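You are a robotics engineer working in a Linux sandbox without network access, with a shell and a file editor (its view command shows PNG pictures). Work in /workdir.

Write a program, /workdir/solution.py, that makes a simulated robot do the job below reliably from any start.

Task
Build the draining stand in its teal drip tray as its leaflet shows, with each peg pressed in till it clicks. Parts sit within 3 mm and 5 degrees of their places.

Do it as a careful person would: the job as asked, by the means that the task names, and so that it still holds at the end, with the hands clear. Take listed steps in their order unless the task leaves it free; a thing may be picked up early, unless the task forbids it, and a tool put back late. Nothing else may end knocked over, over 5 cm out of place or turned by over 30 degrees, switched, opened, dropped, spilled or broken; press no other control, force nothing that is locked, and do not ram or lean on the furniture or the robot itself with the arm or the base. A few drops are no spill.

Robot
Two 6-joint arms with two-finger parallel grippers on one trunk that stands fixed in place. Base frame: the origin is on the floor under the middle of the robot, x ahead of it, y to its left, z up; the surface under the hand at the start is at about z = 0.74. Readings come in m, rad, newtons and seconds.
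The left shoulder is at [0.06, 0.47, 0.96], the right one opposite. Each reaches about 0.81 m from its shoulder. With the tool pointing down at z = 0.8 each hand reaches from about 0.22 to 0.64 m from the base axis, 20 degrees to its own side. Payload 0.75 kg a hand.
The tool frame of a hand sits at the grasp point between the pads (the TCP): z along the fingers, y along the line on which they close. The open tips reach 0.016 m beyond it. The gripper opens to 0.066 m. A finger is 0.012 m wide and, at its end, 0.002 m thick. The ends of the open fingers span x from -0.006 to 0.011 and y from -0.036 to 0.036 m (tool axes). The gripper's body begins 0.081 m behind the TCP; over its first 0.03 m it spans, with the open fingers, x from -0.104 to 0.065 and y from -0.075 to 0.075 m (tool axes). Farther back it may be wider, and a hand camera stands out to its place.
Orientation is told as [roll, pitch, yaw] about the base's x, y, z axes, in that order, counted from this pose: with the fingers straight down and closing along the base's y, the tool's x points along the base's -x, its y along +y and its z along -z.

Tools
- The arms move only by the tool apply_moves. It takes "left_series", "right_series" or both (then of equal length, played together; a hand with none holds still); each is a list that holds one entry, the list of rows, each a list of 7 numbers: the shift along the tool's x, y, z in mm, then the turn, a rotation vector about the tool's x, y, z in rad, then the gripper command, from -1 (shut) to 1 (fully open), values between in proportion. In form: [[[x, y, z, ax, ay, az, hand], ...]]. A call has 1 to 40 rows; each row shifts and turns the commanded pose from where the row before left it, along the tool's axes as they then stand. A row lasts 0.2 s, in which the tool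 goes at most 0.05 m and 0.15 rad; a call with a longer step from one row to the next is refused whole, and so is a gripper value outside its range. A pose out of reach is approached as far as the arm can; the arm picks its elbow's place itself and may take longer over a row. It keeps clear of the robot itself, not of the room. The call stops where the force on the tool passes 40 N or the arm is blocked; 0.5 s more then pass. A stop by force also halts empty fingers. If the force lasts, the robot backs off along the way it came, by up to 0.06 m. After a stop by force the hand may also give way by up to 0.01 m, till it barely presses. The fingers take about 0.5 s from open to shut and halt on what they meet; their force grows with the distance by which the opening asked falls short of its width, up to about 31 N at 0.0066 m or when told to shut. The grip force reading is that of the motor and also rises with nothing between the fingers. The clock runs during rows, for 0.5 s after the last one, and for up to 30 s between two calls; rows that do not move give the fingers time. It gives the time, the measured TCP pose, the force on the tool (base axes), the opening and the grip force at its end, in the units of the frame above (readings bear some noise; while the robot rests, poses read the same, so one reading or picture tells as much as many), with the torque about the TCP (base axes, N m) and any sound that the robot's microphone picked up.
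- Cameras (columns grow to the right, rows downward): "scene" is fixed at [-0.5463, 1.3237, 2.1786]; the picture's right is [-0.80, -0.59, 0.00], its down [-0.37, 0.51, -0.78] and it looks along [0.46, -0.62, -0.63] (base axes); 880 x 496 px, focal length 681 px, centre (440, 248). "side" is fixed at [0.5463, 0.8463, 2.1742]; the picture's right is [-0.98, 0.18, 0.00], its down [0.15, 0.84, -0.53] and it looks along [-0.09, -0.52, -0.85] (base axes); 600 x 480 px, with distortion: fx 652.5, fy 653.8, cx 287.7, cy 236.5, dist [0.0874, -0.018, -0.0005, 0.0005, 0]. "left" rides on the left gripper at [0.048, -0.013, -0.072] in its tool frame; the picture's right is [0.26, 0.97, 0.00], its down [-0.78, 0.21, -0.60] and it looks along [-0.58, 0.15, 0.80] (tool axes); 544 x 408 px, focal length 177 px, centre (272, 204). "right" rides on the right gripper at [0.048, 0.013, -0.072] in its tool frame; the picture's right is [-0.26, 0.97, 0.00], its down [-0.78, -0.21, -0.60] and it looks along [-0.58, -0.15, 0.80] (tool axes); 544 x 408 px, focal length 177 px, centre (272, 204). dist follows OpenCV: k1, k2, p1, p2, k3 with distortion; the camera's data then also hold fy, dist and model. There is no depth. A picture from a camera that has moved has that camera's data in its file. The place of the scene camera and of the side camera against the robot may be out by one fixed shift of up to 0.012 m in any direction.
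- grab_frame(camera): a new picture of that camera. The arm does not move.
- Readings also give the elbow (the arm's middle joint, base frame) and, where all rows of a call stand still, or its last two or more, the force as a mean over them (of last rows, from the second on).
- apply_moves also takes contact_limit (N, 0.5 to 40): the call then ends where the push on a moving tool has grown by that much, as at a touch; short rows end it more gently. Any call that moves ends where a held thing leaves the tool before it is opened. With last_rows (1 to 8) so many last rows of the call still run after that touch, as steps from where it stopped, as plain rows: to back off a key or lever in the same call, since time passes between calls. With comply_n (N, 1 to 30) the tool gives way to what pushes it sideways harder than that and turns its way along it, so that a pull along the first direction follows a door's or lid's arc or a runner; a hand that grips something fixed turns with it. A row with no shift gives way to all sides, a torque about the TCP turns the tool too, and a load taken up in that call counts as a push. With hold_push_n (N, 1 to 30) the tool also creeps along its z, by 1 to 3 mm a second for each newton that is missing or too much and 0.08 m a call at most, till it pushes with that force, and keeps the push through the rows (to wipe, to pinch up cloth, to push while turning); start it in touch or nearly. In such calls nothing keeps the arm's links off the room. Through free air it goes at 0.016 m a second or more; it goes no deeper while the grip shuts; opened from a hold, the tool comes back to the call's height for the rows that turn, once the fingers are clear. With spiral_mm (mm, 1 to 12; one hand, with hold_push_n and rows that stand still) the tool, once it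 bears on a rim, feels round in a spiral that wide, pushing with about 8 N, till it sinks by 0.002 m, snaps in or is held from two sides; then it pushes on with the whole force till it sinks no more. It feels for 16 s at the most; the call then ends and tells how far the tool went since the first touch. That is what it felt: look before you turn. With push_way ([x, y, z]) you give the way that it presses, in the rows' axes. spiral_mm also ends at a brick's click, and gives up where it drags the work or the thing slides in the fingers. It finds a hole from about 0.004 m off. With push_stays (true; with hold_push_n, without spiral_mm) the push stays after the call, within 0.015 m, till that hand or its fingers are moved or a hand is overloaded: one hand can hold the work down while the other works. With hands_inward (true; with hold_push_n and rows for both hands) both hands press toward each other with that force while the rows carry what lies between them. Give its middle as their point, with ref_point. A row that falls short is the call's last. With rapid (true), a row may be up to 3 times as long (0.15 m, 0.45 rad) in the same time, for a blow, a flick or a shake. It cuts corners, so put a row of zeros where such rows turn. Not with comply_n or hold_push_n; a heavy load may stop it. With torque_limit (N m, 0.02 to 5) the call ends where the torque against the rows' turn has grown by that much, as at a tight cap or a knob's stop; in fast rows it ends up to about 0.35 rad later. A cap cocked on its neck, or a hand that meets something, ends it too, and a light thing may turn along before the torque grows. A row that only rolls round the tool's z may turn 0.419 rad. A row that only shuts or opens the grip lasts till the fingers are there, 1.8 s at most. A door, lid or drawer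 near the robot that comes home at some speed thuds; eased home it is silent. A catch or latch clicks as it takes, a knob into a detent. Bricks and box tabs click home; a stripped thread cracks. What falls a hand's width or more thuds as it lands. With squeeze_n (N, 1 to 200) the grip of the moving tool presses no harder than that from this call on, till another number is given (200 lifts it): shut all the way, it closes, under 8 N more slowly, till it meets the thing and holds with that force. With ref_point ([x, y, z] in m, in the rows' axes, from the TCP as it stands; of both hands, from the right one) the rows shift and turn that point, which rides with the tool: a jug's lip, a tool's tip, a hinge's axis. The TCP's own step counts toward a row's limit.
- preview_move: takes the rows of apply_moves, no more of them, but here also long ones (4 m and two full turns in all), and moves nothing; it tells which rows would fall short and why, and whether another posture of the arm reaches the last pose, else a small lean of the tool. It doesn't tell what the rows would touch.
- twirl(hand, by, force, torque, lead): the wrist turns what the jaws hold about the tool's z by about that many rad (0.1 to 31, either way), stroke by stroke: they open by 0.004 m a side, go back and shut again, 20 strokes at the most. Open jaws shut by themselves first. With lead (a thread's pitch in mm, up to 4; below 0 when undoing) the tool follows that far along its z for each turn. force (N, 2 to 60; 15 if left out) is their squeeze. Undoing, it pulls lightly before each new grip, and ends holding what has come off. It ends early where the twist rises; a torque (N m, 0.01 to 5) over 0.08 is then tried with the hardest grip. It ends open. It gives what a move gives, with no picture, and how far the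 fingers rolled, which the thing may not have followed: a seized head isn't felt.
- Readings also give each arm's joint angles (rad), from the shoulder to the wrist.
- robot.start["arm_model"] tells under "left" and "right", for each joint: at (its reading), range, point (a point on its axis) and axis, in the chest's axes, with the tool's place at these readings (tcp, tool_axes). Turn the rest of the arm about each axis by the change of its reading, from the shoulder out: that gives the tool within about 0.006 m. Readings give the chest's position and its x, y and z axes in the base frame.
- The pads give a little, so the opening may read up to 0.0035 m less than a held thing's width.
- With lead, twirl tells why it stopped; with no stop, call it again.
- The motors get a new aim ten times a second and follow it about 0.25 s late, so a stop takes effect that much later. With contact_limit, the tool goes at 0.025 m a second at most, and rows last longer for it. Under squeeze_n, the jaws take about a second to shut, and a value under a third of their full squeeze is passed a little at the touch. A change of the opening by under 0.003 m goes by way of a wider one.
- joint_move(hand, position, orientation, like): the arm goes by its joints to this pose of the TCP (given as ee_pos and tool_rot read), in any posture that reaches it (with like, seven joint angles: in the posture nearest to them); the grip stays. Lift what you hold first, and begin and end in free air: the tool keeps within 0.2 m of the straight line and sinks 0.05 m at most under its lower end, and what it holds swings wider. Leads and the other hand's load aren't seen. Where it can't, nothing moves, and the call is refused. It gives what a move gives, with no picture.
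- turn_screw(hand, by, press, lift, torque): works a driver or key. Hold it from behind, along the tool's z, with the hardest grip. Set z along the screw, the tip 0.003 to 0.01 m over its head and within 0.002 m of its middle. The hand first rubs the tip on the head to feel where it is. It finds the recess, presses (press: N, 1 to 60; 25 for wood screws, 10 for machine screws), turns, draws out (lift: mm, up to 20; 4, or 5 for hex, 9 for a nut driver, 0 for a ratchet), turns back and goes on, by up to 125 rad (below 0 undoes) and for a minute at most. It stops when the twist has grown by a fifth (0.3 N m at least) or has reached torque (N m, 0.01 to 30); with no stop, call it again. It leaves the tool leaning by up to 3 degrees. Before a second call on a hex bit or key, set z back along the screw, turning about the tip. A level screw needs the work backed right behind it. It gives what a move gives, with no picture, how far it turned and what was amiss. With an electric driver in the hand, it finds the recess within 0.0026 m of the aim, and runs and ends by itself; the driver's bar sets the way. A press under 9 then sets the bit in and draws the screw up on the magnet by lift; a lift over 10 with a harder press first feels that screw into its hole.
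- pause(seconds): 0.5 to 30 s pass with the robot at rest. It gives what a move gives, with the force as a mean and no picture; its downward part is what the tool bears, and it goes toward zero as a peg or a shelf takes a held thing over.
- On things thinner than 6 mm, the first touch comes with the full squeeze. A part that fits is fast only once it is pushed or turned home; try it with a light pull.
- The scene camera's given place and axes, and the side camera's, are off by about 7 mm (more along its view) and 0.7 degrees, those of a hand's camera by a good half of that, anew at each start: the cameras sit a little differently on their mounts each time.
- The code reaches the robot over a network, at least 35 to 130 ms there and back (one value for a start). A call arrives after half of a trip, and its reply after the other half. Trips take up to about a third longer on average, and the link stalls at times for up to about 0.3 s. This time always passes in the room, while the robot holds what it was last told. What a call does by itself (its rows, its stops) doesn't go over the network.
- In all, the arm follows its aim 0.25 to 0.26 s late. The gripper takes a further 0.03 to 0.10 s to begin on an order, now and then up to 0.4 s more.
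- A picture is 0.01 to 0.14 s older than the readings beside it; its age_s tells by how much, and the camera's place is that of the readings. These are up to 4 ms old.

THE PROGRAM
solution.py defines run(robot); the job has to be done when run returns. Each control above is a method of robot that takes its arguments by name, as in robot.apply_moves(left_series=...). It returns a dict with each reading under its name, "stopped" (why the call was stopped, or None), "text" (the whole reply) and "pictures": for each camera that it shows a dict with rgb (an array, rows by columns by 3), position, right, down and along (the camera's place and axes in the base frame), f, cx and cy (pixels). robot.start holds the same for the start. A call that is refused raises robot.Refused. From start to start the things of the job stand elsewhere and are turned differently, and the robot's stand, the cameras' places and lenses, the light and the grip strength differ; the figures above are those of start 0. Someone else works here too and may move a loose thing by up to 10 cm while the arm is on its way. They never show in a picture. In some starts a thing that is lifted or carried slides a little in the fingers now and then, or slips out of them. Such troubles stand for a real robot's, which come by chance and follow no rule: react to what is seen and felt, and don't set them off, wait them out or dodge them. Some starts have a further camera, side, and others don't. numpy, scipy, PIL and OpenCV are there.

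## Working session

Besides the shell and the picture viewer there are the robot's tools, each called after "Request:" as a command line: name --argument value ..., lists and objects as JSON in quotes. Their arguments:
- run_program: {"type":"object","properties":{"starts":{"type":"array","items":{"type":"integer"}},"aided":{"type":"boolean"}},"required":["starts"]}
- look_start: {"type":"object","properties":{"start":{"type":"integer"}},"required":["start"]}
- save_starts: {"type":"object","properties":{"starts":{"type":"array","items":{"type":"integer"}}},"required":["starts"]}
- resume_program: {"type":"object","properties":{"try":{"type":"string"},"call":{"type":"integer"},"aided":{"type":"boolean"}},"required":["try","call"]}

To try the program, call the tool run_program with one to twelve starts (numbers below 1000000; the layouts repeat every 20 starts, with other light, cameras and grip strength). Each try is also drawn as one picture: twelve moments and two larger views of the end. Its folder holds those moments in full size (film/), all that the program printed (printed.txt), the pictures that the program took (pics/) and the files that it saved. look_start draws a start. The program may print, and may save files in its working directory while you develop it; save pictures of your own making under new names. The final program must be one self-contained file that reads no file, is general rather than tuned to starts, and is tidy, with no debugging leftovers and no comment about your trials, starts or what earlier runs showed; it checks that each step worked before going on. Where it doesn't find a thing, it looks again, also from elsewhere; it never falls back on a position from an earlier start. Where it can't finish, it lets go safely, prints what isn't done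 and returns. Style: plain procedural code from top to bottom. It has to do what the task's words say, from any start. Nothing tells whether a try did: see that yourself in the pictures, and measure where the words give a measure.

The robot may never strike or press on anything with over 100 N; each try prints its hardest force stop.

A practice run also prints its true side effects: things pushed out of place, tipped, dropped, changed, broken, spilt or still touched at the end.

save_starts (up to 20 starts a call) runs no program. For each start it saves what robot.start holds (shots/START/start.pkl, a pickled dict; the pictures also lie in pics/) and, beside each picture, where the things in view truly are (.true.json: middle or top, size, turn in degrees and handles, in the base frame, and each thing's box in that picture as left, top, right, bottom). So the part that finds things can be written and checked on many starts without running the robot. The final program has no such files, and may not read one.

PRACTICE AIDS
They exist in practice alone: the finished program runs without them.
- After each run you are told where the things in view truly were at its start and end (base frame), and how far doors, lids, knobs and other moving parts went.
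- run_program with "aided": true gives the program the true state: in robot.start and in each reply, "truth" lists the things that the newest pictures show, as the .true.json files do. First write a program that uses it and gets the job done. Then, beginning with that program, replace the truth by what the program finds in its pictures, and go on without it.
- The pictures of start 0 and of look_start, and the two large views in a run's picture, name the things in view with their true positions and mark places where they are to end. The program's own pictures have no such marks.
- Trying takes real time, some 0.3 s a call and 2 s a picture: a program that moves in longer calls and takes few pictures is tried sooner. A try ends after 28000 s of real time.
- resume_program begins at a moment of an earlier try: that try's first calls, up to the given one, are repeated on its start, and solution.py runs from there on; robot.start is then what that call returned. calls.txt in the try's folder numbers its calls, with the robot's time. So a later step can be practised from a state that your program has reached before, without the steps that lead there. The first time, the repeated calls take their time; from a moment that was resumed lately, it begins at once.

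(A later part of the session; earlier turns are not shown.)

```bash
cd /workdir; ls runs/043_start65; awk -F'[][]' '$2>=40 && $2<=370' runs/043_start65/notes.txt | cut -c1-190 | head -220
```

```text
calls.txt
film
film.png
log.pkl
notes.txt
pics
printed.txt
solution.py
[54] calibration 0 [1.4 1.2 1.1 1.3 1.5 0.8 0.8 1.2 1.1 1.2 0.8 0.5 2.8 1.2 1.8 0.8 0.9 1.2 1.  1.  0.6 1.1 1.3 1.6] [[  0.4   1.9  -0.1  -5.8  -9.5  25.2   6.5  -1.6 -76.7  29.4  49.6  -1.6
[89] FOUND long peg [ 551.8 -345.3  819. ] met 0.94 up [ 0. -0. 10.]
[89] FOUND long peg [ 549.8 -391.1  819. ] met 0.82 up [ 0. -0. 10.]
[89] FOUND short peg [ 408.  -339.4  793.6] met 0.98 up [ 0. -0. 10.]
[89] FOUND short peg [ 455.9 -341.2  793.6] met 0.97 up [ 0.  0. 10.]
[89] FOUND short peg [ 454.1 -387.3  793.7] met 0.94 up [ 0.  0. 10.]
[89] FOUND short peg [ 406.1 -385.2  793.4] met 0.93 up [-0. -0. 10.]
[89] FOUND short peg [ 360.  -337.4  793.4] met 0.91 up [-0. -0. 10.]
[89] FOUND short peg [ 503.6 -343.   793.9] met 0.89 up [ 0. -0. 10.]
[89] FOUND short peg [ 358.2 -383.4  793.5] met 0.87 up [ 0. -0. 10.]
[89] FOUND short peg [ 502.  -389.3  793.6] met 0.87 up [-0. -0. 10.]
[89] FOUND bearer [455.6 153.6 762.4] met 0.91 up [ 0.   0.4 10. ]
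[89] FOUND bearer [455.5 203.7 762. ] met 0.83 up [ 0.   0.2 10. ]
[89] FOUND cup rail [556.2 315.4 761.7] met 0.86 up [ 0.  -0.1 10. ]
[89] FOUND plate rail [423.6 441.  754. ] met 0.95 up [ 0.   0.1 10. ]
[89] FOUND plate rail [455.3 253.3 762. ] met 0.94 up [ 0. -0. 10.]
[89] PLAN bearer None left cost 1.19 handovers 0
[93] part 0.91 69 0.91 [ 1.  -0.5 -0.4 -3.8  4.5 -1.3]
[95] part 0.94 144 0.99 [-0.1  0.1  0.2 -2.3 -5.7  1.7]
[97] part 0.89 215 0.9 [ 0.1 -0.1  0.1 -3.7 -3.2  0.8]
[97] miss [ 1.7 -0.4 -1.   2.9  2.4 -2.6]
[98] closed 19.6 of 20.0
[100] load 0 0.82 69 [  1.2   0.2   0.4  -2.  -15.6   1.5]
[100] BRING 0 left cost 0.66 direct
[102] load 0 0.94 69 [ 0.1 -0.2  0.1 -6.3 -0.6 -3.1]
[102] stand 0.9 78 [ 0.4  0.2 -0.4 -1.4 -5.3  0.1]
[104] load 0 0.94 70 [-0.  -0.1 -0.  -4.7  0.1 -0.4]
[104] stand 0.9 62 [ 0.1  0.6 -0.  -1.   1.2 -0.8]
[111] load 0 0.87 73 [  0.1   0.1   0.8   5.7 -20.5   1.9]
[111] stand 0.88 51 [ 0.1 -0.   0.2 -0.3  1.  -0.4]
[111] HEIGHT [ -0.7  -0.7   0.8  -6.3 -15.7   5.9] F 8.34
[115] stand 0.92 116 [-0.4 -0.7 -0.1 -0.9 -1.9  0.6]
[115] SEATED 0 4.63 [  0.7  -0.6   2.9  -4.1 -17.4   1.8]
[115] PRINT Setback: the bearer is not seated
[117] PLAN bearer None left cost 1.66 handovers 0
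[120] part 0.95 63 0.95 [ 1.  -0.9  0.2 -2.   3.5  1.9]
[122] part 0.94 136 0.96 [ 0.1 -0.  -0.4 -2.2  3.  -0.6]
[124] part 0.94 201 0.91 [ 0.1 -0.  -0.  -2.1  0.5 -0.4]
[124] miss [-1.1 -0.7  0.   2.6 -1.1  2.5]
[125] closed 19.6 of 20.0
[127] load 0 0.86 66 [ 0.9 -0.   0.5 -1.3 -8.7  2.4]
[127] BRING 0 left cost 1.14 direct
[129] load 0 0.85 68 [ 0.1  0.1  0.3 -1.3 -8.2  2. ]
[129] stand 0.87 101 [ 0.   0.4 -0.1 -1.5 -1.6  0.6]
[131] load 0 0.89 74 [  0.   -0.2   0.7   2.8 -13.7  -1.8]
[131] stand 0.83 79 [ 0.   0.   0.1 -2.  -0.9  0.5]
[134] load 0 0.95 73 [-0.   0.1  0.5  3.4 10.4  2.6]
[134] stand 0.88 74 [ 0.2 -0.   0.2 -2.3 -0.5 -1.4]
[134] HEIGHT [ -1.   -4.7  28.7 -12.6 -12.8  -2.1] F 12.12
[137] load 0 0.88 73 [ 0.  -0.   0.3  3.5 -5.6 -0.5]
[137] stand 0.91 75 [-0.2  0.1 -0.1 -1.2 -0.9 -0. ]
[139] load 0 0.9 74 [-0.  -0.   0.4  3.1 -4.1 -0.9]
[139] stand 0.91 74 [ 0.2 -0.2  0.1 -1.6 -0.9 -0.3]
[141] load 0 0.97 74 [-0.   0.   0.2  3.2 -3.5 -1. ]
[141] stand 0.93 73 [ 0.   0.2 -0.  -1.8 -0.9 -0.7]
[146] load 1 0.91 75 [-0.1  0.1  7.8  0.6 -9.6 -1. ]
[146] stand 0.89 62 [-0.3 -0.   0.  -2.2 -1.3  1.3]
[146] HEIGHT [ -0.4  -3.1  28.8   0.7 -13.4  -5.5] F 17.97
[149] load 0 0.9 95 [-0.1 -0.3  1.2  4.4 -3.2 -2.4]
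[149] stand 0.86 63 [ 0.2  0.1  0.1 -1.2  0.1 -0.6]
[152] load 0 0.94 95 [-0.1  0.   0.6 -2.1 -0.9 -4.3]
[152] stand 0.86 63 [-0.  -0.1  0.  -1.3  0.1 -1.7]
[152] HEIGHT [  0.4  -3.8  28.  -15.   -0.9   9.2] F 22.97
[155] load 0 0.91 91 [-0.   0.   0.  -2.1  0.2  0.6]
[155] stand 0.9 63 [ 0.2  0.5  0.1 -1.8  0.3  2.1]
[158] load 0 0.93 87 [-0.   0.1  0.3 -2.9 -4.2  3.1]
[158] stand 0.88 60 [ 0.  -0.2  0.  -1.4 -0.1 -1.1]
[158] HEIGHT [  1.   -4.   28.1 -19.8   1.1  11.2] F 24.21
[161] load 0 0.93 87 [ 0.  -0.   0.1 -2.8 -0.1  0.1]
[161] stand 0.86 64 [ 0.2  0.1  0.2 -1.2 -0.2 -0.3]
[164] load 0 0.92 87 [-0.1  0.   0.2 -3.5 -6.6  1.4]
[164] stand 0.87 61 [ 0.1 -0.2  0.3 -1.8 -0.4 -0.7]
[164] HEIGHT [  0.7  -4.1  28.2 -19.   -2.    3.2] F 27.09
[165] PRINT Setback: the bearer does not go into its place
[168] load 0 0.91 90 [ 0.  -0.1  0.   4.7 -0.1 -0.2]
[168] BRING 0 left cost 2.78 direct
[170] load 0 0.91 92 [-0.   0.   0.1  1.8 -1.9 -0.2]
[170] stand 0.87 38 [-0.7 -0.4 -0.3 -2.  -4.4  1.4]
[172] load 0 0.9 87 [-0.  -0.3 -0.  -1.   1.5 -2.9]
[172] stand 0.89 57 [ 0.7  0.7 -0.1 -0.8  0.1  0.1]
[175] load 0 0.9 89 [-0.  -0.2  0.4  1.3  2.1 -3.2]
[175] stand 0.93 58 [ 0.5 -0.1 -0.2 -1.6 -0.5  0.2]
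[175] HEIGHT [ -0.3  -1.5  28.2 -13.5   1.3  -2.7] F 25.46
[178] load 0 0.92 89 [ 0.  -0.  -0.1  0.5  2.5 -0.3]
[178] stand 0.88 58 [ 0.   0.  -0.1 -1.  -0.2 -1.4]
[187] load 4 0.59 25 [  -0.9    1.2   -0.5   -2.3 -146.2   18.3]
[187] stand 0.8 45 [0.4 0.  0.1 0.  0.4 1.5]
[187] HEIGHT [  -1.     0.8    6.2   -3.9 -133.    17.9] F 21.85
[190] load 2 0.65 21 [ 1.  -0.2 -5.2 -1.  12.5 -1.5]
[190] stand 0.83 35 [-5.5 -1.7 -0.   0.3 -0.3 -7.6]
[194] load 1 0.74 17 [ 0.1 -0.2 -5.5 -2.6 -4.3  0.1]
[194] stand 0.92 38 [-0.6 -0.1 -0.2 -0.   0.1 -2.1]
[194] HEIGHT [ 0.   0.1 -9.  21.  22.7  6.9] F 13.79
[198] stand 0.91 86 [ 0.1 -0.6 -0.3 -0.7 -2.8 -0.9]
[198] SEATED 0 10.0 [ 1.4  0.6 -7.8 19.  20.4 -0.5]
[198] PRINT Setback: the bearer is not seated
[200] PLAN bearer None left cost 4.04 handovers 1
[203] part 0.4 118 0.4 [  2.5  -1.4   1.    1.6 -29.   -4. ]
[203] PRINT Setback: the bearer is not where it was
[224] stand 0.75 1351 [-0.4  0.5  0.2 -0.5 -3.1  4.1]
[224] FOUND bearer [394.9  27.6 787.1] met 0.83 up [ 0.  0. 10.]
[224] PLAN bearer None left cost 2.27 handovers 0
[228] part 0.97 92 0.97 [-0.2  0.1 -0.3 -1.   4.1  1.3]
[230] part 0.94 194 0.95 [ 0.2  0.  -0.1 -0.9 -2.7 -0.4]
[232] part 0.91 297 0.81 [-0.1 -0.1  0.2 -4.5 -2.4  0.6]
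[232] miss [-1.   0.7  0.2 -7.8  2.1 -3.3]
[233] closed 19.6 of 20.0
[235] load 0 0.84 107 [-0.2 -0.   0.1 -5.7 -1.6 -3.8]
[235] BRING 0 left cost 1.71 direct
[237] load 0 0.88 113 [-0.1 -0.2  0.2 -5.5  1.6 -2.2]
[237] stand 0.86 148 [ 0.3  0.8  0.2 -2.5 -0.4 -1.3]
[239] load 0 0.89 119 [ 0.1  0.1  0.4 -9.3 -7.5  2.7]
[239] stand 0.86 125 [ 0.4  0.1  0.3 -2.9  1.   0.6]
[243] load 0 0.84 122 [ 0.  -0.1  1.6 -0.1  4.2 -2.6]
[243] stand 0.82 120 [-0.2 -0.1  0.4 -3.4  1.  -0.5]
[243] HEIGHT [ 0.   1.9 28.2  0.6 -3.3  1.9] F 14.11
[246] load 0 0.83 131 [-0.   0.   0.4 -5.7 -4.8  2.2]
[246] stand 0.83 128 [ 0.2 -0.  -0.  -2.8  1.  -0. ]
[250] load 0 0.86 132 [ 0.   0.1  1.5 -0.8  4.   3.6]
[250] stand 0.84 120 [ 0.1  0.   0.3 -3.9  0.   0. ]
[250] HEIGHT [-0.1  2.5 28.2  1.9 -4.4  3.5] F 15.51
[253] load 0 0.88 137 [-0.  -0.   0.7 -6.9 -6.   0.9]
[253] stand 0.84 124 [-0.1  0.2  0.3 -3.4  0.5 -0.1]
[258] load 0 0.82 125 [0.1 0.1 4.9 3.4 9.  2.8]
[258] stand 0.83 108 [-0.   0.1  0.4 -4.6 -0.1 -0.1]
[258] HEIGHT [ 0.2  2.  28.1  2.7 -3.7 -4.1] F 16.24
[261] load 0 0.85 127 [-0.1 -0.1  0.3  3.3 -1.2 -1.9]
[261] stand 0.83 110 [ 0.1 -0.1  0.5 -4.1  1.2  0.4]
[264] load 0 0.87 115 [ 0.  -0.2  0.   7.   4.5 -2.3]
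[264] stand 0.85 111 [ 0.  -0.1  0.3 -4.6  1.3 -0.7]
[264] HEIGHT [ -0.8   2.7  28.3  24.8  -1.2 -10.7] F 19.49
[267] load 1 0.77 125 [-0.  -0.1  0.1  2.3 -5.1 -2.6]
[267] stand 0.87 99 [ 0.1  0.3  0.4 -3.7  1.5  0.1]
[270] load 0 0.86 111 [ 0.1 -0.  -0.2  2.2  6.7 -1.1]
[270] stand 0.85 103 [-0.1  0.1  0.3 -4.7  1.1 -0.3]
[270] HEIGHT [-1.1  3.3 28.3 21.6 -3.5 -8. ] F 22.25
[271] PRINT Setback: the bearer does not go into its place
[274] load 1 0.79 86 [ 0.   0.3 -0.3 -1.2  5.7  2. ]
[274] BRING 0 left cost 3.26 direct
[276] load 0 0.81 99 [-0.1 -0.2  0.3 -3.6 -2.4 -3.4]
[276] stand 0.71 31 [0.3 0.  0.7 0.1 0.4 2. ]
[278] load 1 0.8 91 [-0.1 -0.1  0.1 -0.4  1.9 -1.9]
[278] stand 0.67 40 [-0.1 -0.5  0.6 -0.1  0.4  0.4]
[281] load 1 0.78 90 [ 0.  -0.1  0.2  4.4  1.2  1.6]
[281] stand 0.74 42 [ 0.7 -0.7  0.5  0.7  0.3 -1.2]
[281] HEIGHT [ 0.3 -1.  27.4 -4.  -0.6  0.1] F 21.85
[284] load 1 0.79 86 [-0.1 -0.1  0.   3.4  3.3 -0.1]
[284] stand 0.81 38 [ 0.2 -0.   0.8  1.1  0.4 -0.3]
[287] load 0 0.8 85 [0.  0.1 0.2 3.6 0.5 1.9]
[287] stand 1.0 22 [0.4 1.  0.2 0.1 0.1 0.4]
[287] HEIGHT [-0.3 -1.4 27.9 -4.   0.2 -1.3] F 28.21
[290] load 1 0.79 85 [-0.  -0.   0.   2.4  2.4 -0.5]
[290] stand 1.0 21 [0.1 0.3 0.1 0.  0.  0.6]
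[297] PRINT Setback: the bearer is not seen in the hand
[301] PRINT Setback: the bearer is not seen in the hand
[304] PRINT Setback: the bearer is not seen in the hand
[305] BRING home left cost 1.3 direct
[332] FOUND bearer [484.4 160.7 790.1] met 0.9 up [ 0.   0.1 10. ]
[332] PLAN bearer None left cost 1.75 handovers 1
[336] part 0.96 95 0.96 [-0.   0.2 -0.2 -0.9  0.1  2.1]
[338] part 0.96 192 0.94 [ 0.1 -0.2 -0.  -1.9 -2.8 -1.4]
[340] part 0.93 296 0.83 [-0.  -0.1  0.1 -5.  -1.6 -0.1]
[340] miss [-1.8  0.2  0.  -7.7  3.   0. ]
[341] closed 19.5 of 20.0
[343] load 0 0.81 106 [ 0.1 -0.   0.4 -7.5 -0.  -2.6]
[343] BRING 0 left cost 2.33 direct
[345] load 1 0.78 111 [-0.   0.1 -0.  -6.5  0.3 -0.3]
[345] stand 0.84 47 [ 0.4 -0.   0.1 -0.7  3.9  0.2]
[347] load 0 0.82 107 [ 0.2  0.2 -0.5  0.  -5.2 -0.8]
[347] stand 0.97 29 [-0.4  0.9 -0.1 -0.6 -0.1  0.1]
[355] load 1 0.79 93 [ 0.2  0.1 -0.2  0.2 -0.9 -0.2]
[355] stand 0.88 40 [ 1.2 -0.9  0.4  2.5  0.3 -3.1]
[355] HEIGHT [  1.    0.4  -0.7  -4.4 -12.3  -1.6] F 5.84
[359] stand 0.85 79 [-0.3  0.   0.2  0.7  4.1  0.4]
[359] SEATED 0 1.08 [ 0.5  0.5 -0.4 -2.  -1.4  4.4]
[359] PRINT Setback: no hand can bring a bearer to its place
[361] PRINT Setback: no hand can bring a bearer to its place
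[363] PRINT Setback: no hand can bring a bearer to its place
[365] PRINT Setback: no hand can bring a bearer to its place
[367] PRINT Setback: no hand can bring a bearer to its place
[367] PRINT CAPPED [1, 2, 3, 4, 5, 6, 7, 8, 9, 10, 11, 12, 13, 14]
```

```bash
cd /workdir; cat dev.py; cat sh.py; grep -n "SEATED" runs/043_*/notes.txt | awk '{print $1,$3,$4,$5,$6,$7,$8,$9,$10,$11}' | cut -c1-140
```

```text
# offline helpers
import pickle,glob,sys,time
import numpy as np,cv2
np.set_printoptions(linewidth=200,suppress=True,precision=2)
for _f in sorted(glob.glob('/workdir/src/p*.py')): exec(compile(open(_f).read(),_f,'exec'))
import zlib
class Lazy(dict):
    def __getitem__(s,k): return cv2.imread(dict.__getitem__(s,'file'))[...,::-1].copy() if k=='rgb' else dict.__getitem__(s,k)
def load(run):
    L=pickle.load(open(f'/workdir/runs/{run}/log.pkl','rb'))
    fs=sorted((f for f in glob.glob(f'/workdir/runs/{run}/pics/*.png') if not f.split('/')[-1].startswith('000')),key=lambda f:int(f.split('/')[-1].split('_')[0]))
    G=[l for l in L if l[0]=='grab_frame']
    if G and G[0][2]['pictures'][G[0][1]['camera']]['rgb'] is None:
        for l,f in zip(G,fs[len(fs)-len(G):]): c=l[1]['camera'];l[2]['pictures'][c]=Lazy(l[2]['pictures'][c],file=f)
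    return L
def draw(view,things,others=(),sc=2,rot=True,reach=3,crop=None):
    im=np.clip(view['image']*200,0,255).astype(np.uint8)[...,::-1].copy()
    im[(view['free']<=0),2]+=40
    im=cv2.resize(im,None,fx=sc,fy=sc,interpolation=cv2.INTER_CUBIC)
    for t in things:
        P,S=edge_marks(t,view,[o for o in others if o is not t])
        if not len(P): continue
        px,n=edge_pixels(t,view,P)
        f,sh=find_edges(view,S,px,n,reach)
        for p,a,b in zip(px,f,sh):
            c=(0,255,0) if abs(a)<0.9 and b>0.012 else (0,0,255)
            cv2.circle(im,tuple(int(x) for x in np.round(((p+0.5)*sc-0.5)*16)),int(16*max(0.6,sc*0.35)),c,-1,cv2.LINE_AA,4)
    if crop: im=im[int(crop[1]*sc):int(crop[3]*sc),int(crop[0]*sc):int(crop[2]*sc)]
    return im[::-1,::-1].copy() if rot else im
def sheet(ims,cols,out='v/a.png',labels=None):
    h=max(i.shape[0] for i in ims);w=max(i.shape[1] for i in ims);M=np.zeros((-(-len(ims)//cols)*h,cols*w,3),np.uint8)
    for k,i in enumerate(ims):
        i=i.copy()
        if labels: cv2.putText(i,str(labels[k]),(3,14),0,0.5,(0,255,255),1)
        M[(k//cols)*h:(k//cols)*h+i.shape[0],(k%cols)*w:(k%cols)*w+i.shape[1]]=i
    cv2.imwrite('/workdir/'+out,M)
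def views_of(L):
    for h in HANDS: ARMS[h]=new_arm(L[0][2],h)
    V=[]
    for i,(n,k,r) in enumerate(L):
        if n=='grab_frame':
            c=k['camera'];V.append(make_view(r['pictures'][c],ARMS.get(c)));V[-1]['call']=i;V[-1]['tag']=k.get('tag')
        elif 'left_ee_pos' in r:
            for h in HANDS: take_reading(ARMS[h],r)
    return V
import json
def replay(L,first=0,last=None):
    """views of a recorded run, placed with the last errors of the run"""
    for h in HANDS: ARMS[h]=new_arm(L[0][2],h);ARMS[h]['errors']=[l for l in L if l[0]=='apply_moves'][-1][1]['state'][h]['errors']
    V=[]
    for i,(n,k,r) in enumerate(L[:last]):
        if n=='grab_frame':
            if i<first: continue
            c=k['camera'];V.append(make_view(r['pictures'][c],ARMS.get(c)));V[-1].update(call=i,tag=k.get('tag'),state=k['state'])
        elif 'left_ee_pos' in r:
            for h in HANDS: take_reading(ARMS[h],r)
    return V
def truth(s):
    th={}
    for f in glob.glob(f'/workdir/shots/{s%20}/pics/*.true.json'):
        for t in json.load(open(f))['things']: th[(t['name'],tuple(t['centre']))]=t
    return list(th.values())
SURVEYS=['008_start0','008_start1','008_start2']+['010_start%d'%s for s in (24,29,31,32,33,34,35)]
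def note(*a): print(*a)

def state_at(L,i):
    b=L[i][1]['blob'];arms,world=pickle.loads(zlib.decompress(b) if b[0]==0x78 else b);ARMS.update(arms);WORLD.update(world)
def view_at(L,i):
    state_at(L,i);c=L[i][1]['camera'];return make_view(L[i][2]['pictures'][c],ARMS.get(c))
def shown(L,i,sc=2,crop=None,after=True):
    v=view_at(L,i)
    if after: state_at(L,i+1)
    th=WORLD['things']
    return draw(v,[t for t in th if t['kind'] in ('tray',*BARS,*PEGS)],th,sc,crop=crop)
from dev import *
# sh.py RUN cols scale calls... [:x0,y0,x1,y1]
L=load(sys.argv[1]);crop=None;cs=[]
for a in sys.argv[4:]:
    if a[0]==':': crop=list(map(int,a[1:].split(',')))
    else: cs.append(int(a))
sheet([shown(L,c,float(sys.argv[3]),crop) for c in cs],int(sys.argv[2]),labels=cs)
runs/043_start60/notes.txt:34:[115] 0 1.65 [-0.9 0.8 0.6 8.6 -2.3 1.5] 
runs/043_start60/notes.txt:59:[158] 1 3.83 [ 1.2 0. 1.6 -4.2 -20.5 4.5]
runs/043_start60/notes.txt:79:[190] 2 1.48 [-0.7 -0.7 -0.3 3.4 1.3 -3.2] 
runs/043_start60/notes.txt:99:[220] 3 1.52 [-1.3 -0.4 -0.1 -2.8 -2. -1.7] 
runs/043_start60/notes.txt:127:[264] 4 2.06 [-0.1 0.6 0.8 13.4 7.2 0.3] 
runs/043_start63/notes.txt:34:[115] 0 1.64 [ 0.1 0.3 -0.8 7.8 -6.3 -3.4]
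runs/043_start63/notes.txt:59:[156] 1 1.44 [-0.8 0.1 -0.1 8.2 6.5 -8.8] 
runs/043_start63/notes.txt:87:[203] 2 2.06 [-1.3 -0.4 -0.1 10.7 -3. 6.9] 
runs/043_start63/notes.txt:115:[249] 3 1.63 [-1.2 0.4 -0.4 -1.4 -3.1 -1.9] 
runs/043_start63/notes.txt:135:[279] 4 1.92 [-1.2 0.2 1.1 -4.9 2.6 4.1] 
runs/043_start65/notes.txt:34:[115] 0 4.63 [ 0.7 -0.6 2.9 -4.1 -17.4 1.8]
runs/043_start65/notes.txt:96:[198] 0 10.0 [ 1.4 0.6 -7.8 19. 20.4 -0.5]
runs/043_start65/notes.txt:176:[359] 0 1.08 [ 0.5 0.5 -0.4 -2. -1.4 4.4]
runs/043_start67/notes.txt:34:[114] 0 1.3 [ 1. 0. 0.2 -5.3 -4.3 3.7]
runs/043_start67/notes.txt:203:[466] 1 1.75 [ 0.8 1. -0.6 -1.4 -2. -3.
runs/043_start67/notes.txt:233:[520] 2 2.32 [ -0.3 -1.5 -0.8 -11.7 -6.9 -1.7]
runs/043_start67/notes.txt:261:[566] 3 2.73 [ 0.8 -1.4 -1.2 -11.2 6.7 0.6]
runs/043_start67/notes.txt:289:[610] 4 2.29 [-1.2 1.1 -1. 0.5 -5.6 2.4] 
runs/043_start68/notes.txt:34:[116] 0 3.1 [-1.1 0.3 -0.4 -4.8 22.8 9.2] 
runs/043_start68/notes.txt:59:[158] 1 1.54 [-0.8 -0.1 0.2 -8.7 9. 4.8] 
runs/043_start68/notes.txt:87:[207] 3 6.76 [ 0.4 -0.3 -0.1 1.1 48.5 11.1]
runs/043_start68/notes.txt:108:[238] 2 1.72 [ 0.5 0.4 -0.4 -5.9 -4.6 8.6]
runs/043_start68/notes.txt:136:[284] 3 1.64 [ 0.2 0.7 0.1 11.4 -6.2 2.8]
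runs/043_start68/notes.txt:156:[313] 4 1.92 [ -0.4 -0.5 0.2 -14. 9.5 2.
runs/043_start69/notes.txt:41:[128] 0 1.04 [ 0.2 0.5 -0.7 -7.2 -0. -1.3]
runs/043_start69/notes.txt:98:[276] 1 2.69 [ 1.5 0.5 1.8 6.6 -0.8 -6.6]
runs/043_start69/notes.txt:126:[322] 2 1.97 [ 0.3 0.5 -0.7 2.6 -1.6 -9.
runs/043_start69/notes.txt:154:[371] 3 2.4 [ 0. 0.6 0.3 13.2 -1.8 -11.9]
runs/043_start69/notes.txt:181:[413] 4 2.06 [-0.8 0.3 -0.6 9.4 -0.9 -9.6] 
runs/043_start70/notes.txt:34:[115] 0 2.18 [-0.1 -0.2 1.3 0.2 -9.6 6.8] 
runs/043_start70/notes.txt:59:[157] 1 2.11 [ 1.2 0.8 -0.7 -7.8 8.6 -4.3]
runs/043_start70/notes.txt:79:[187] 2 1.74 [-1. -1. -0.2 -3. -2.8 1.6] 
runs/043_start70/notes.txt:107:[232] 3 2.05 [-1.3 1. -0.3 14.6 -4.8 2.8] 
runs/043_start70/notes.txt:135:[276] 4 2.02 [ 1.4 -0.9 0.3 -0.7 -1.2 3.1]
runs/043_start71/notes.txt:34:[117] 0 1.55 [ 0.3 -0.5 0.6 1.7 7.4 3.6]
runs/043_start71/notes.txt:59:[158] 1 0.91 [-0.1 -0.4 0.1 1.5 6.1 1.8] 
runs/043_start71/notes.txt:79:[188] 2 1.02 [-0.6 -0.2 -0.6 0.4 -1.5 0.2] 
runs/043_start71/notes.txt:99:[218] 3 1.11 [-0.2 -0.5 0.5 -2.1 3. 0.2] 
runs/043_start71/notes.txt:126:[259] 4 2.45 [ -1.2 0.1 -0.2 9.6 -12.8 -4.1]
runs/043_start74/notes.txt:34:[117] 0 1.19 [ 0.2 -0.3 -0. -1.2 -11.2 0.4]
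runs/043_start74/notes.txt:59:[159] 1 1.82 [-0.7 0.6 0.2 12. 10.7 7.2] 
runs/043_start74/notes.txt:87:[206] 3 2.49 [-0.5 -0.2 -1.1 2.4 -8.1 -8.9] 
runs/043_start74/notes.txt:115:[253] 2 2.7 [ -0.9 -0.3 -0.6 -1.2 -11.8 5.4]
runs/043_start74/notes.txt:143:[300] 4 2.05 [ -1.2 -1.1 -0.5 -20.4 1.3 0.9]
runs/043_start76/notes.txt:38:[133] 0 4.68 [-1. 0.6 2.1 -0.8 26.2 2.2] 
runs/043_start76/notes.txt:96:[215] 0 3.98 [ 0.2 1.1 1.7 -2.9 -22.8 0.7]
runs/043_start76/notes.txt:118:[266] 1 0.38 [ 0. -0.1 0.1 2.4 1.1 -2.6]
runs/043_start76/notes.txt:138:[295] 2 1.08 [ 0.6 0.4 -0. 1.3 4.9 0.7]
runs/043_start76/notes.txt:172:[344] 3 1.69 [ 0.1 0.5 0.6 -5. -7.7 -3.3]
runs/043_start76/notes.txt:192:[374] 4 1.53 [ 1.5 0.1 0. 3.8 -2. 0.4]
runs/043_start77/notes.txt:34:[117] 1 1.24 [ 0.8 -0.1 0.3 -2.8 -3.9 6.4]
runs/043_start77/notes.txt:51:[144] 0 1.73 [ 1.1 -1.1 -0.6 -0.7 0.1 1.9]
runs/043_start77/notes.txt:79:[188] 2 1.76 [ 0.2 1. -0.4 -1.6 -7. -0.9]
runs/043_start77/notes.txt:107:[234] 3 2.1 [-0.4 0.4 -1. 4.6 -7.4 2.4] 
runs/043_start77/notes.txt:135:[280] 4 1.92 [-1. 0.5 -0.7 -0.7 -6.3 5. ]
runs/043_start78/notes.txt:34:[112] 0 1.33 [-0.9 -0.2 0.3 3.6 -4. 6.5] 
runs/043_start78/notes.txt:51:[139] 1 1.12 [ 0.3 0.2 0.3 11.4 -5.8 2.4]
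runs/043_start78/notes.txt:79:[185] 3 1.81 [-1. 0.8 -0.5 5. -1.5 4.1] 
runs/043_start78/notes.txt:107:[231] 2 3.34 [ -1.8 0.4 -0.9 6.1 -13.1 5.9]
runs/043_start78/notes.txt:131:[279] 4 2.57 [ -0.1 -1.7 -0.5 -18.7 -0.3 4.3]
```

```bash
cd /workdir; cat src/p3_vision.py; cat src/p65_stand.py
```

```text
# ---------------------------------------------------------------- shapes

def segment(a, b, spacing=0.005):
    """Points along an edge, each with the edge's direction."""
    a, b = np.array(a, float), np.array(b, float)
    count = max(2, int(size(b - a) / spacing))
    along = (np.arange(count) + 1.0) / (count + 1.0)
    return np.c_[a + along[:, None] * (b - a), np.tile(unit(b - a), (count, 1))]


def arc(centre, radius, angles):
    c, s, zero = np.cos(angles), np.sin(angles), np.zeros(len(angles))
    return np.c_[centre + radius * np.c_[c, s, zero], -s, c, zero]


def bar_shape(length, height, notches, depth, notched, holes):
    """Edges and solid boxes of a bar: x along it, z up, origin in its middle."""
    top, floor, side = notched * height / 2, notched * (height / 2 - depth), WIDTH / 2
    cuts = [-length / 2] + [n + s * NOTCH / 2 for n in notches for s in (-1, 1)] + [length / 2]
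    profile, boxes = [(-length / 2, -top)], [((-length / 2, -side, -top), (length / 2, side, floor))]
    for i, (a, b) in enumerate(zip(cuts, cuts[1:])):
        profile += [(a, floor if i % 2 else top), (b, floor if i % 2 else top)]
        if i % 2 == 0:
            boxes.append(((a, -side, -top), (b, side, top)))
    profile.append((length / 2, -top))
    edges = []
    for (x0, z0), (x1, z1) in zip(profile, profile[1:] + profile[:1]):
        edges += [segment((x0, y, z0), (x1, y, z1)) for y in (-side, side)]
        edges.append(segment((x0, -side, z0), (x0, side, z0), 0.003))
    rims = [arc((x, 0, height / 2), HOLE_RADIUS, np.arange(12) * np.pi / 6) for x in holes]
    return dict(edges=np.vstack(edges), rims=np.vstack(rims) if rims else np.zeros((0, 6)),
                boxes=np.sort(np.array(boxes), axis=1))


def tray_shape():
    """The tray's outline, counter-clockwise, with the origin in the middle of its underside."""
    x, y = TRAY_SIZE[:2] / 2
    r = TRAY_CORNER
    edges = [segment((x, r - y, 0), (x, y - r, 0)), segment((x - r, y, 0), (r - x, y, 0)),
             segment((-x, y - r, 0), (-x, r - y, 0)), segment((r - x, -y, 0), (x - r, -y, 0))]
    boxes = [((-x, -y, 0), (x, y, TRAY_FLOOR))]
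    for side in (-1, 1):
        boxes += [((side * x, -y, 0), (side * (x - 0.005), y, TRAY_SIZE[2])),
                  ((-x, side * y, 0), (x, side * (y - 0.005), TRAY_SIZE[2]))]
        boxes += [((pocket + side * 0.011, -0.09, 0), (pocket + side * 0.014, 0.09, FENCE_TOP)) for pocket in POCKETS]
    boxes = np.sort(np.array(boxes), axis=1)
    return dict(edges=np.vstack(edges), boxes=boxes, solids=boxes)


def peg_shape(length):
    """A peg stands along z with the origin at its tip."""
    r = PEG_RADIUS * 0.9
    return dict(boxes=np.array([((-r, -r, TENON), (r, r, length)), ((-r / 2, -r / 2, 0), (r / 2, r / 2, TENON))]))


def with_bounds(shape):
    low, high = shape['boxes'][:, 0].min(0), shape['boxes'][:, 1].max(0)
    return {'solids': [(low, high)], **shape, 'bounds': (low, high), 'radius': size(high - low) / 2}


SHAPES = {kind: with_bounds(shape) for kind, shape in {
    'tray': tray_shape(),
    'leaflet': dict(boxes=np.array([((0, -0.215, -0.02), (0.15, 0.215, 0.305))])),
    'holder': dict(boxes=np.array([((-0.122, -0.048, 0), (0.122, 0.048, 0.028))])),
    'platform': dict(boxes=np.array([((-0.3, -0.6, 0), (0.17, 0.6, 0.095))])),
    'unseen back': dict(boxes=np.array([((0, -0.25, 0), (0.2, 0.3, 0.28))])),
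    'unseen side': dict(boxes=np.array([((0.25, -0.5, 0), (0.7, -0.2, 0.15))])),
    **{kind: bar_shape(**sizes) for kind, sizes in BARS.items()},
    **{kind: peg_shape(length) for kind, length in PEGS.items()}}.items()}
PLAIN, TEAL_EDGE, DARK_TO_LIGHT, PEG_END = range(4)


def hidden(thing, eye, points, shrink=0.0):
    """Which points the thing's boxes hide from the eye."""
    back = inverse(thing['pose'])
    start = carry(back, eye)
    rays = (carry(back, points) - start)[:, None]
    rays = np.where(np.abs(rays) < 1e-9, 1e-9, rays)
    boxes = SHAPES[thing['kind']]['boxes']
    a, b = (boxes[:, 0] + shrink - start) / rays, (boxes[:, 1] - shrink - start) / rays
    enter, leave = np.minimum(a, b).max(2), np.maximum(a, b).min(2)
    return ((enter < leave) & (enter < 1) & (leave > 0)).any(1)


def middle(thing):
    return carry(thing['pose'], np.mean(SHAPES[thing['kind']]['bounds'], 0))


def in_between(other, eye, thing):
    """Whether the other thing may hide some of the thing from the eye."""
    rays = [middle(each) - eye for each in (other, thing)]
    spans = [SHAPES[each['kind']]['radius'] / size(ray) for each, ray in zip((other, thing), rays)]
    return max(spans) > 0.7 or size(unit(rays[0]) - unit(rays[1])) < 1.2 * sum(spans)


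def flanks(radius, low, high, eye, spacing):
    grazed = np.arctan2(eye[1], eye[0]) + np.arccos(min(radius / size(eye[:2]), 1)) * np.array([1, -1])
    return np.vstack([segment((x, y, low), (x, y, high), spacing) for x, y in arc((0, 0, 0), radius, grazed)[:, :2]])


def round_end(radius, level, way, eye):
    """The outline of a rod's rounded end, which lies at this level and points up (way 1) or down (way -1)."""
    angles = np.arange(-7.5, 8) * np.pi / 8
    edge = arc((0, 0, level - way * ROUNDING), radius - ROUNDING, np.arctan2(eye[1], eye[0]) + angles)
    outward, toward = np.cross(edge[:, 3:], UP), unit(eye - edge[:, :3]) * (1, 1, way)
    slant = np.arctan(-(outward * toward).sum(1) / toward[:, 2])
    shown = np.where(slant > 0, np.abs(np.cos(angles)) + np.abs(toward[:, 2]) > 0.7, toward[:, 2] > 0.6)
    slant = np.where(slant > 0, slant, np.pi / 4)[:, None]
    edge[:, :3] += ROUNDING * (np.cos(slant) * outward + np.sin(slant) * way * UP)
    return edge[shown]


def clear_of(radius, low, high, edges, eye):
    """The edges that the eye sees neither behind nor before a rod between two levels."""
    rays = edges[:, :3] - eye
    shares = (np.linspace(low, high, 7)[:, None] - eye[2]) / rays[:, 2]
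    return edges[size(eye[:2] + shares[..., None] * rays[:, :2]).min(0) > radius + 0.0005]


def peg_outline(length, eye):
    """The silhouette of a peg as seen from the eye, given in the peg's axes, and its edges' sorts."""
    shaft = np.vstack([flanks(PEG_RADIUS, TENON, length - ROUNDING, eye, 0.005), round_end(PEG_RADIUS, length, 1, eye)])
    tenon = np.vstack([flanks(TENON_RADIUS, 0, TENON, eye, 0.004), round_end(TENON_RADIUS, 0, -1, eye)])
    end = np.vstack([clear_of(PEG_RADIUS, TENON + 0.001, 2 * TENON, tenon, eye),
                     clear_of(TENON_RADIUS, 0.001, TENON, round_end(PEG_RADIUS, TENON, -1, eye), eye)])
    return np.vstack([shaft, end]), np.repeat([PLAIN, PEG_END], [len(shaft), len(end)])


def tray_outline(eye):
    """The tray's silhouette and the upper edges of those sides of the fences that face a near eye."""
    rim = SHAPES['tray']['edges'].copy()
    outward = np.cross(rim[:, 3:], UP)
    distance = ((rim[:, :3] - eye) * outward).sum(1)
    wall = TRAY_WALL[((distance[:, None] + TRAY_WALL[:, 0]) / (eye[2] - TRAY_WALL[:, 1])).argmax(1)]
    rim[:, :3] += outward * wall[:, :1] + UP * wall[:, 1:]
    fences = [np.zeros((0, 6))]
    for pocket in POCKETS:
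        for step in np.array([(1, 0, 0), (-1, 0, 0), (0, 1, 0), (0, -1, 0)]):
            ridge = (pocket, 0, FENCE_TOP) + step * POCKET_HALF
            aside = (eye - ridge) @ step
            facing = step * (1 if aside > 0.15 * eye[2] else -1)
            along = np.cross(facing, UP) * (POCKET_HALF - 0.004)
            fences.append(segment(ridge + 0.0011 * facing - along, ridge + 0.0011 * facing + along))
    fences = np.vstack(fences)
    fences = fences[size(fences[:, :3] - eye) < 0.3]
    return np.vstack([rim, fences]), np.r_[np.full(len(rim), TEAL_EDGE), np.full(len(fences), DARK_TO_LIGHT)]


def outline(thing, eye):
    """The thing's edges as seen from the eye: points with directions in its own axes, and their sorts."""
    kind, shape = thing['kind'], SHAPES[thing['kind']]
    local = carry(inverse(thing['pose']), eye)
    if kind == 'tray':
        return tray_outline(local)
    if kind in PEGS:
        edges, sorts = peg_outline(PEGS[kind], local)
        shown = edges[:, 2] > (0.02 if thing.get('sunk') else -1)
        return edges[shown], sorts[shown]
    edges = np.vstack([shape['edges'], shape['rims']])
    sorts = np.r_[np.full(len(shape['edges']), PLAIN), np.full(len(shape['rims']), DARK_TO_LIGHT)]
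    shown = ~hidden(thing, eye, carry(thing['pose'], edges[:, :3]), shrink=0.00005)
    return edges[shown], sorts[shown]


# ---------------------------------------------------------------- pictures

def finger_mask(arm, margin):
    """Where the hand's own fingers may be in its camera's picture, with a margin of some pixels."""
    mask = np.zeros(arm['lens']['shape'], np.uint8)
    opening = arm['width'] if arm['load'] else arm['opening']
    for finger in np.split(hand_balls(opening)[:2 * len(FINGER), :3], 2):
        pixels = project(dict(arm['lens'], pose=eye_in_tool(arm)), finger)
        hull = cv2.convexHull(pixels[pixels[:, 0] > -5e3].astype(np.int32))
        cv2.polylines(cv2.fillConvexPoly(mask, hull, 1), [hull], True, 1, 2 * margin)
    mask[-24:] = 1
    return mask > 0


def make_view(picture, arm=None):
    """A picture made ready for measuring, with a mask of what the dark robot leaves free."""
    image = cv2.GaussianBlur(picture['rgb'].astype(np.float32), (0, 0), 0.7)
    image /= np.percentile(image.max(2), 85)
    red, green, blue = np.moveaxis(cv2.GaussianBlur(image, (0, 0), 1.0), 2, 0)
    bright = np.maximum(np.maximum(red, green), blue)
    view = dict(lens_of(picture), image=image, pose=camera_pose(picture))
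    dark = bright < 0.16
    if arm is not None:
        grey = np.minimum(np.minimum(red, green), blue) > 0.75 * bright
        dark |= finger_mask(arm, 12) & grey & (blue < 1.1 * red) & (bright < 0.4)
        dark |= finger_mask(arm, 2) & (blue > 0.62 * red) & (bright < np.where(grey & (blue < 1.15 * red), 0.6, 0.25))
    dark = cv2.morphologyEx(dark.astype(np.uint8), cv2.MORPH_OPEN, np.ones((5, 5), np.uint8))
    _, patches, stats, _ = cv2.connectedComponentsWithStats(dark)
    robot = (dark > 0) & (stats[:, cv2.CC_STAT_AREA] > 600)[patches]
    free = cv2.distanceTransform(np.pad(~robot, 1).astype(np.uint8), cv2.DIST_L2, 3)[1:-1, 1:-1]
    teal = ((np.minimum(green, 1.15 * blue) - red) / (green + red + 0.05) > 0.22).astype(np.float32)
    view.update(free=free, teal=teal)
    if arm is not None:
        view['arm'] = arm
        view['q'] = joints_for(arm, view['pose'] @ inverse(arm['mount']), NO_ERRORS)
        place_view(view)
    return view


def place_view(view):
    view['pose'] = tool_pose(view['arm'], view['q']) @ eye_in_tool(view['arm'])


def project(view, points):
    """Pixels of points; those behind the camera land outside the picture."""
    local = carry(inverse(view['pose']), points)
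    depth = local[..., 2:]
    return np.where(depth > 0.01, local[..., :2] / np.maximum(depth, 0.01) * view['f'] + view['centre'], -1e4)


def sample(image, pixels):
    grid = np.ascontiguousarray(pixels, np.float32)
    grid = grid.reshape(len(grid), -1, 2)
    values = cv2.remap(image, grid, None, cv2.INTER_LINEAR, borderMode=cv2.BORDER_CONSTANT)
    return values.reshape(pixels.shape[:-1] + image.shape[2:])


# ---------------------------------------------------------------- fitting edges

def edge_pixels(thing, view, edges):
    """Where edge points lie in the picture, and the edges' normals there."""
    pixels = project(view, carry(thing['pose'], edges[:, :3]))
    along = unit(project(view, carry(thing['pose'], edges[:, :3] + 1e-4 * edges[:, 3:])) - pixels)
    return pixels, along[:, ::-1] * (-1, 1)


def edge_marks(thing, view, others):
    """The edge points that this view should show clearly, and their sorts."""
    eye = view['pose'][:3, 3]
    edges, sorts = outline(thing, eye)
    points = carry(thing['pose'], edges[:, :3])
    pixels, normals = edge_pixels(thing, view, edges)
    keep = (sample(view['free'], pixels) > 4) & (size(points - eye) < 0.6)
    for other in others:
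        if keep.any() and in_between(other, eye, thing):
            keep[keep] = ~hidden(other, eye, points[keep], shrink=-0.001)
    edges, sorts, pixels, normals = (a[keep] for a in (edges, sorts, pixels, normals))
    i, j = cKDTree(pixels).query_pairs(5.5, output_type='ndarray').T
    crowded = ((np.abs(((pixels[i] - pixels[j]) * normals[i]).sum(1)) < 2.5)
               & (size(np.cross(edges[i, :3] - edges[j, :3], edges[i, 3:])) > 0.003)
               & (np.abs((normals[i] * normals[j]).sum(1)) > 0.8))
    keep = ~np.isin(np.arange(len(edges)), np.r_[i[crowded], j[crowded]]) | (sorts != PLAIN)
    return edges[keep], sorts[keep]


def find_edges(view, sorts, pixels, normals, reach):
    """For each mark, how far along its normal the picture's edge lies, and how sharp that edge is."""
    step = 0.5 if reach < 10 else 1.0
    offsets = np.arange(-reach - 2 * step, reach + 2.5 * step, step)
    line = pixels[:, None] + offsets[:, None] * normals[:, None]
    aside = 1.3 * normals[:, None, ::-1] * (-1, 1) * (sorts != DARK_TO_LIGHT)[:, None, None]
    colours = sum(sample(view['image'], line + k * aside) for k in (-1, 0, 1)) / 3
    slope = (colours[:, 2:] - colours[:, :-2]) / (2 * step)
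    sharp = np.linalg.norm(slope, axis=2) / np.sqrt(3)
    sharp[sorts == TEAL_EDGE] = (slope @ (1, -0.5, -0.5))[sorts == TEAL_EDGE]
    sharp[sorts == DARK_TO_LIGHT] = slope.mean(2)[sorts == DARK_TO_LIGHT]
    before, middle, after = sharp[:, :-2], sharp[:, 1:-1], sharp[:, 2:]
    offsets = offsets[2:-2]
    peaks = (middle >= before) & (middle > after) & (sample(view['free'], line[:, 2:-2]) > 3)
    rim = sorts == TEAL_EDGE
    if rim.any():
        inside = sample(view['teal'], line[rim, 2:-2] - 2.5 * normals[rim, None])
        beyond = sample(view['image'], line[rim, 2:-2] + 2.5 * normals[rim, None])
        peaks[rim] &= (inside > 0.5) & (beyond[..., 0] > 0.35) & (beyond[..., 0] > 1.1 * beyond[..., 1])
    end = sorts == PEG_END
    if end.any():
        peaks[end] &= sample(view['image'], line[end, 2:-2] - 1.5 * normals[end, None])[..., 0] > 0.25
    merit = np.where(peaks, np.sqrt(np.maximum(middle, 0)), 0) * np.exp(-0.5 * (offsets / reach) ** 2)
    best = np.arange(len(pixels)), merit.argmax(1)
    bend = np.minimum(before[best] + after[best] - 2 * middle[best], -1e-9)
    found = offsets[best[1]] + step * np.clip(0.5 * (before[best] - after[best]) / bend, -1, 1)
    return found, np.where(peaks[best], middle[best], 0)


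def spread_about(frame, spread):
    """A spread of shifts and turns about a frame in a thing, as a matrix in the thing's own axes."""
    matrix = np.kron(np.eye(2), frame[:3, :3])
    matrix[:3, 3:] = np.cross(frame[:3, 3], frame[:3, :3].T).T
    return matrix * spread


def measure_edges(thing, view, others, reach, frame):
    """For each mark: how a step of the frame moves it across its edge, how far off it is, and its weight."""
    edges, sorts = edge_marks(thing, view, others)
    if len(edges) == 0:
        return np.zeros((0, 8))
    pixels, normals = edge_pixels(thing, view, edges)
    found, sharp = find_edges(view, sorts, pixels, normals, reach)
    points, relative = carry(inverse(frame) @ thing['pose'], edges[:, :3]), inverse(view['pose']) @ frame
    local = carry(relative, points)
    pull = np.c_[normals, -(normals * local[:, :2]).sum(1) / local[:, 2]] * view['f'] / local[:, 2:] @ relative[:3, :3]
    weights = np.clip((sharp - np.where(sorts == TEAL_EDGE, 0.02, 0.006)) / 0.025, 0, 1)
    weights *= (sorts != DARK_TO_LIGHT) | (reach < 8)
    return np.c_[pull, np.cross(points, pull), found, weights]


def fit(thing, views, spread, reaches=(5, 3, 2, 2), others=(), riders=()):
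    """Moves a copy of the thing, and of the riders with it, till the edges meet the pictures'. spread is how far
    it may be off. The copy also tells the share of edges met, their number and the pose's information."""
    prior, group = thing['pose'], [thing, *riders]
    others = [other for other in others if not any(other is member for member in group)]
    spread = np.diag(spread) if np.ndim(spread) == 1 else spread
    stiffness = np.linalg.inv(spread @ spread.T)
    thing = dict(thing, met=0.0, marks=0, information=np.zeros((6, 6)))
    for reach in reaches:
        copies = [dict(member, pose=thing['pose'] @ inverse(prior) @ member['pose']) for member in group]
        marks = [measure_edges(copy, view, others + copies[:i] + copies[i + 1:], reach, thing['pose'])
                 for view in views for i, copy in enumerate(copies)]
        marks = np.vstack([np.zeros((0, 8)), *marks])
        if len(marks) == 0:
            return dict(thing, met=0.0, marks=0)
        rows, misses, weights = marks[:, :6], marks[:, 6], marks[:, 7]
        scale = 4.0 * min(1.0, 40 * np.sqrt(len(views)) / max(weights.sum(), 1.0))
        drift, step = difference(prior, thing['pose']), np.zeros(6)
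        for width in np.geomspace(reach, max(0.5, reach / 6), 5):
            trust = scale * weights / (1 + ((misses - rows @ step) / width) ** 2) ** 2
            information = rows.T @ (rows * trust[:, None])
            step = np.linalg.solve(information + stiffness, rows.T @ (trust * misses) - stiffness @ drift)
        left = misses - rows @ step
        thing.update(pose=moved(thing['pose'], step), information=information, marks=len(left),
                     met=float(np.mean((np.abs(left) < 0.9) * np.minimum(2 * weights, 1))))
    return thing


# ---------------------------------------------------------------- the stand

def stand_slots():
    """The places in the leaflet's order, each with its pose in the tray's axes and the slots that it rests on."""
    slots = [dict(kind='bearer', seat=flat_pose(x, 0, TRAY_FLOOR + 0.014, np.pi / 2), on=()) for x in POCKETS]
    slots += [dict(kind=kind, seat=pose((0, y, TRAY_FLOOR + 0.026)), on=(0, 1))
              for kind, y in zip(('plate rail', 'plate rail', 'cup rail'), LANES)]
    for kind, rail in (('long peg', 4), ('short peg', 3), ('short peg', 2)):
        slots += [dict(kind=kind, seat=shifted(slots[rail]['seat'], (x, 0, 0.0122 - TENON)), on=(rail,), hole=hole)
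                  for hole, x in enumerate(BARS[slots[rail]['kind']]['holes'])]
    return slots


SLOTS = stand_slots()
ENTRY = {'bearer': 0.008, 'plate rail': 0.015, 'cup rail': 0.015, 'long peg': TENON, 'short peg': TENON}
AT_BOTTOM = 0.0025
IN_HOLE = 0.0075
ON_RIM = 0.011


def placed():
    return {thing['slot']: thing for thing in WORLD['things'] if 'slot' in thing}


def seated_bars():
    return [part for part in placed().values() if part['kind'] in BARS and not part.get('unchecked')]


def unfinished():
    """The slots that are empty, or hold a bar not yet seen seated or a peg that has not clicked."""
    done = [part['slot'] for part in seated_bars() + [part for part in placed().values() if part.get('clicked')]]
    return [slot for slot in range(len(SLOTS)) if slot not in done]


def free_slots(kind):
    return [slot for slot in range(len(SLOTS)) if SLOTS[slot]['kind'] == kind and slot not in placed()]


def slot_pose(slot):
    return WORLD['tray']['pose'] @ SLOTS[slot]['seat']


def set_tray(T):
    WORLD['tray']['pose'] = flat_pose(*T[:2, 3], TABLE, heading(T))
    for part in placed().values():
        part['pose'] = WORLD['tray']['pose'] @ part['seat']


def settle(part, slot):
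    if part['kind'] in PEGS:
        level = np.clip((part['pose'] - slot_pose(slot))[2, 3], 0, 0.006)
        tip = slot_pose(slot)[:3, 3] + level * UP
        part.update(sunk='hole', pose=slot_pose(slot) if part.get('clicked') else pose(tip, part['pose'][:3, :3]))
    part.update(slot=slot, seat=inverse(WORLD['tray']['pose']) @ part['pose'])


def nearest_like(part, target):
    ways = target @ like_turns(part['kind'], 360)
    return ways[np.argmax(np.einsum('kij,ij->k', ways[:, :3, :3], part['pose'][:3, :3]))]


def misfit(part, target):
    """How far the part's corners are from where they belong, at most."""
    return size(corners(part) - corners(dict(part, pose=nearest_like(part, target)))).max()


def hole_under(peg):
    """The free slot in whose hole the peg's tip stands, if any."""
    for slot in free_slots(peg['kind']):
        off = carry(inverse(slot_pose(slot)), peg['pose'][:3, 3])
        if size(off[:2]) < 0.005 and abs(off[2]) < IN_HOLE and peg['pose'][2, 2] > 0.95:
            return slot
    return None


def hole_cost(peg, slot):
    """How unlikely the peg is to click in this hole. The pegs fit a rail's holes in the order in which they
    stand in the holder, counted from either end of the rail; holes that gave no click are put back."""
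    rail, = SLOTS[slot]['on']
    last = len(BARS[SLOTS[rail]['kind']]['holes']) - 1
    pairs = [(other['number'] % 4, SLOTS[at]['hole']) for at, other in [*placed().items(), (slot, peg)]
             if SLOTS[at]['on'] == (rail,)]
    in_order = all(number == hole for number, hole in pairs) or all(number == last - hole for number, hole in pairs)
    return peg['tried'].count(slot) + 1.5 * (not in_order) + 0.3 * (rail != (3, 2, 4)[peg['number'] // 4 % 3])


def targets_for(part):
    """The poses of the slots that the part may go to next."""
    costs = {slot: hole_cost(part, slot) if part['kind'] in PEGS else 0 for slot in free_slots(part['kind'])}
    return {slot: slot_pose(slot) for slot, cost in costs.items() if cost == min(costs.values())}
```

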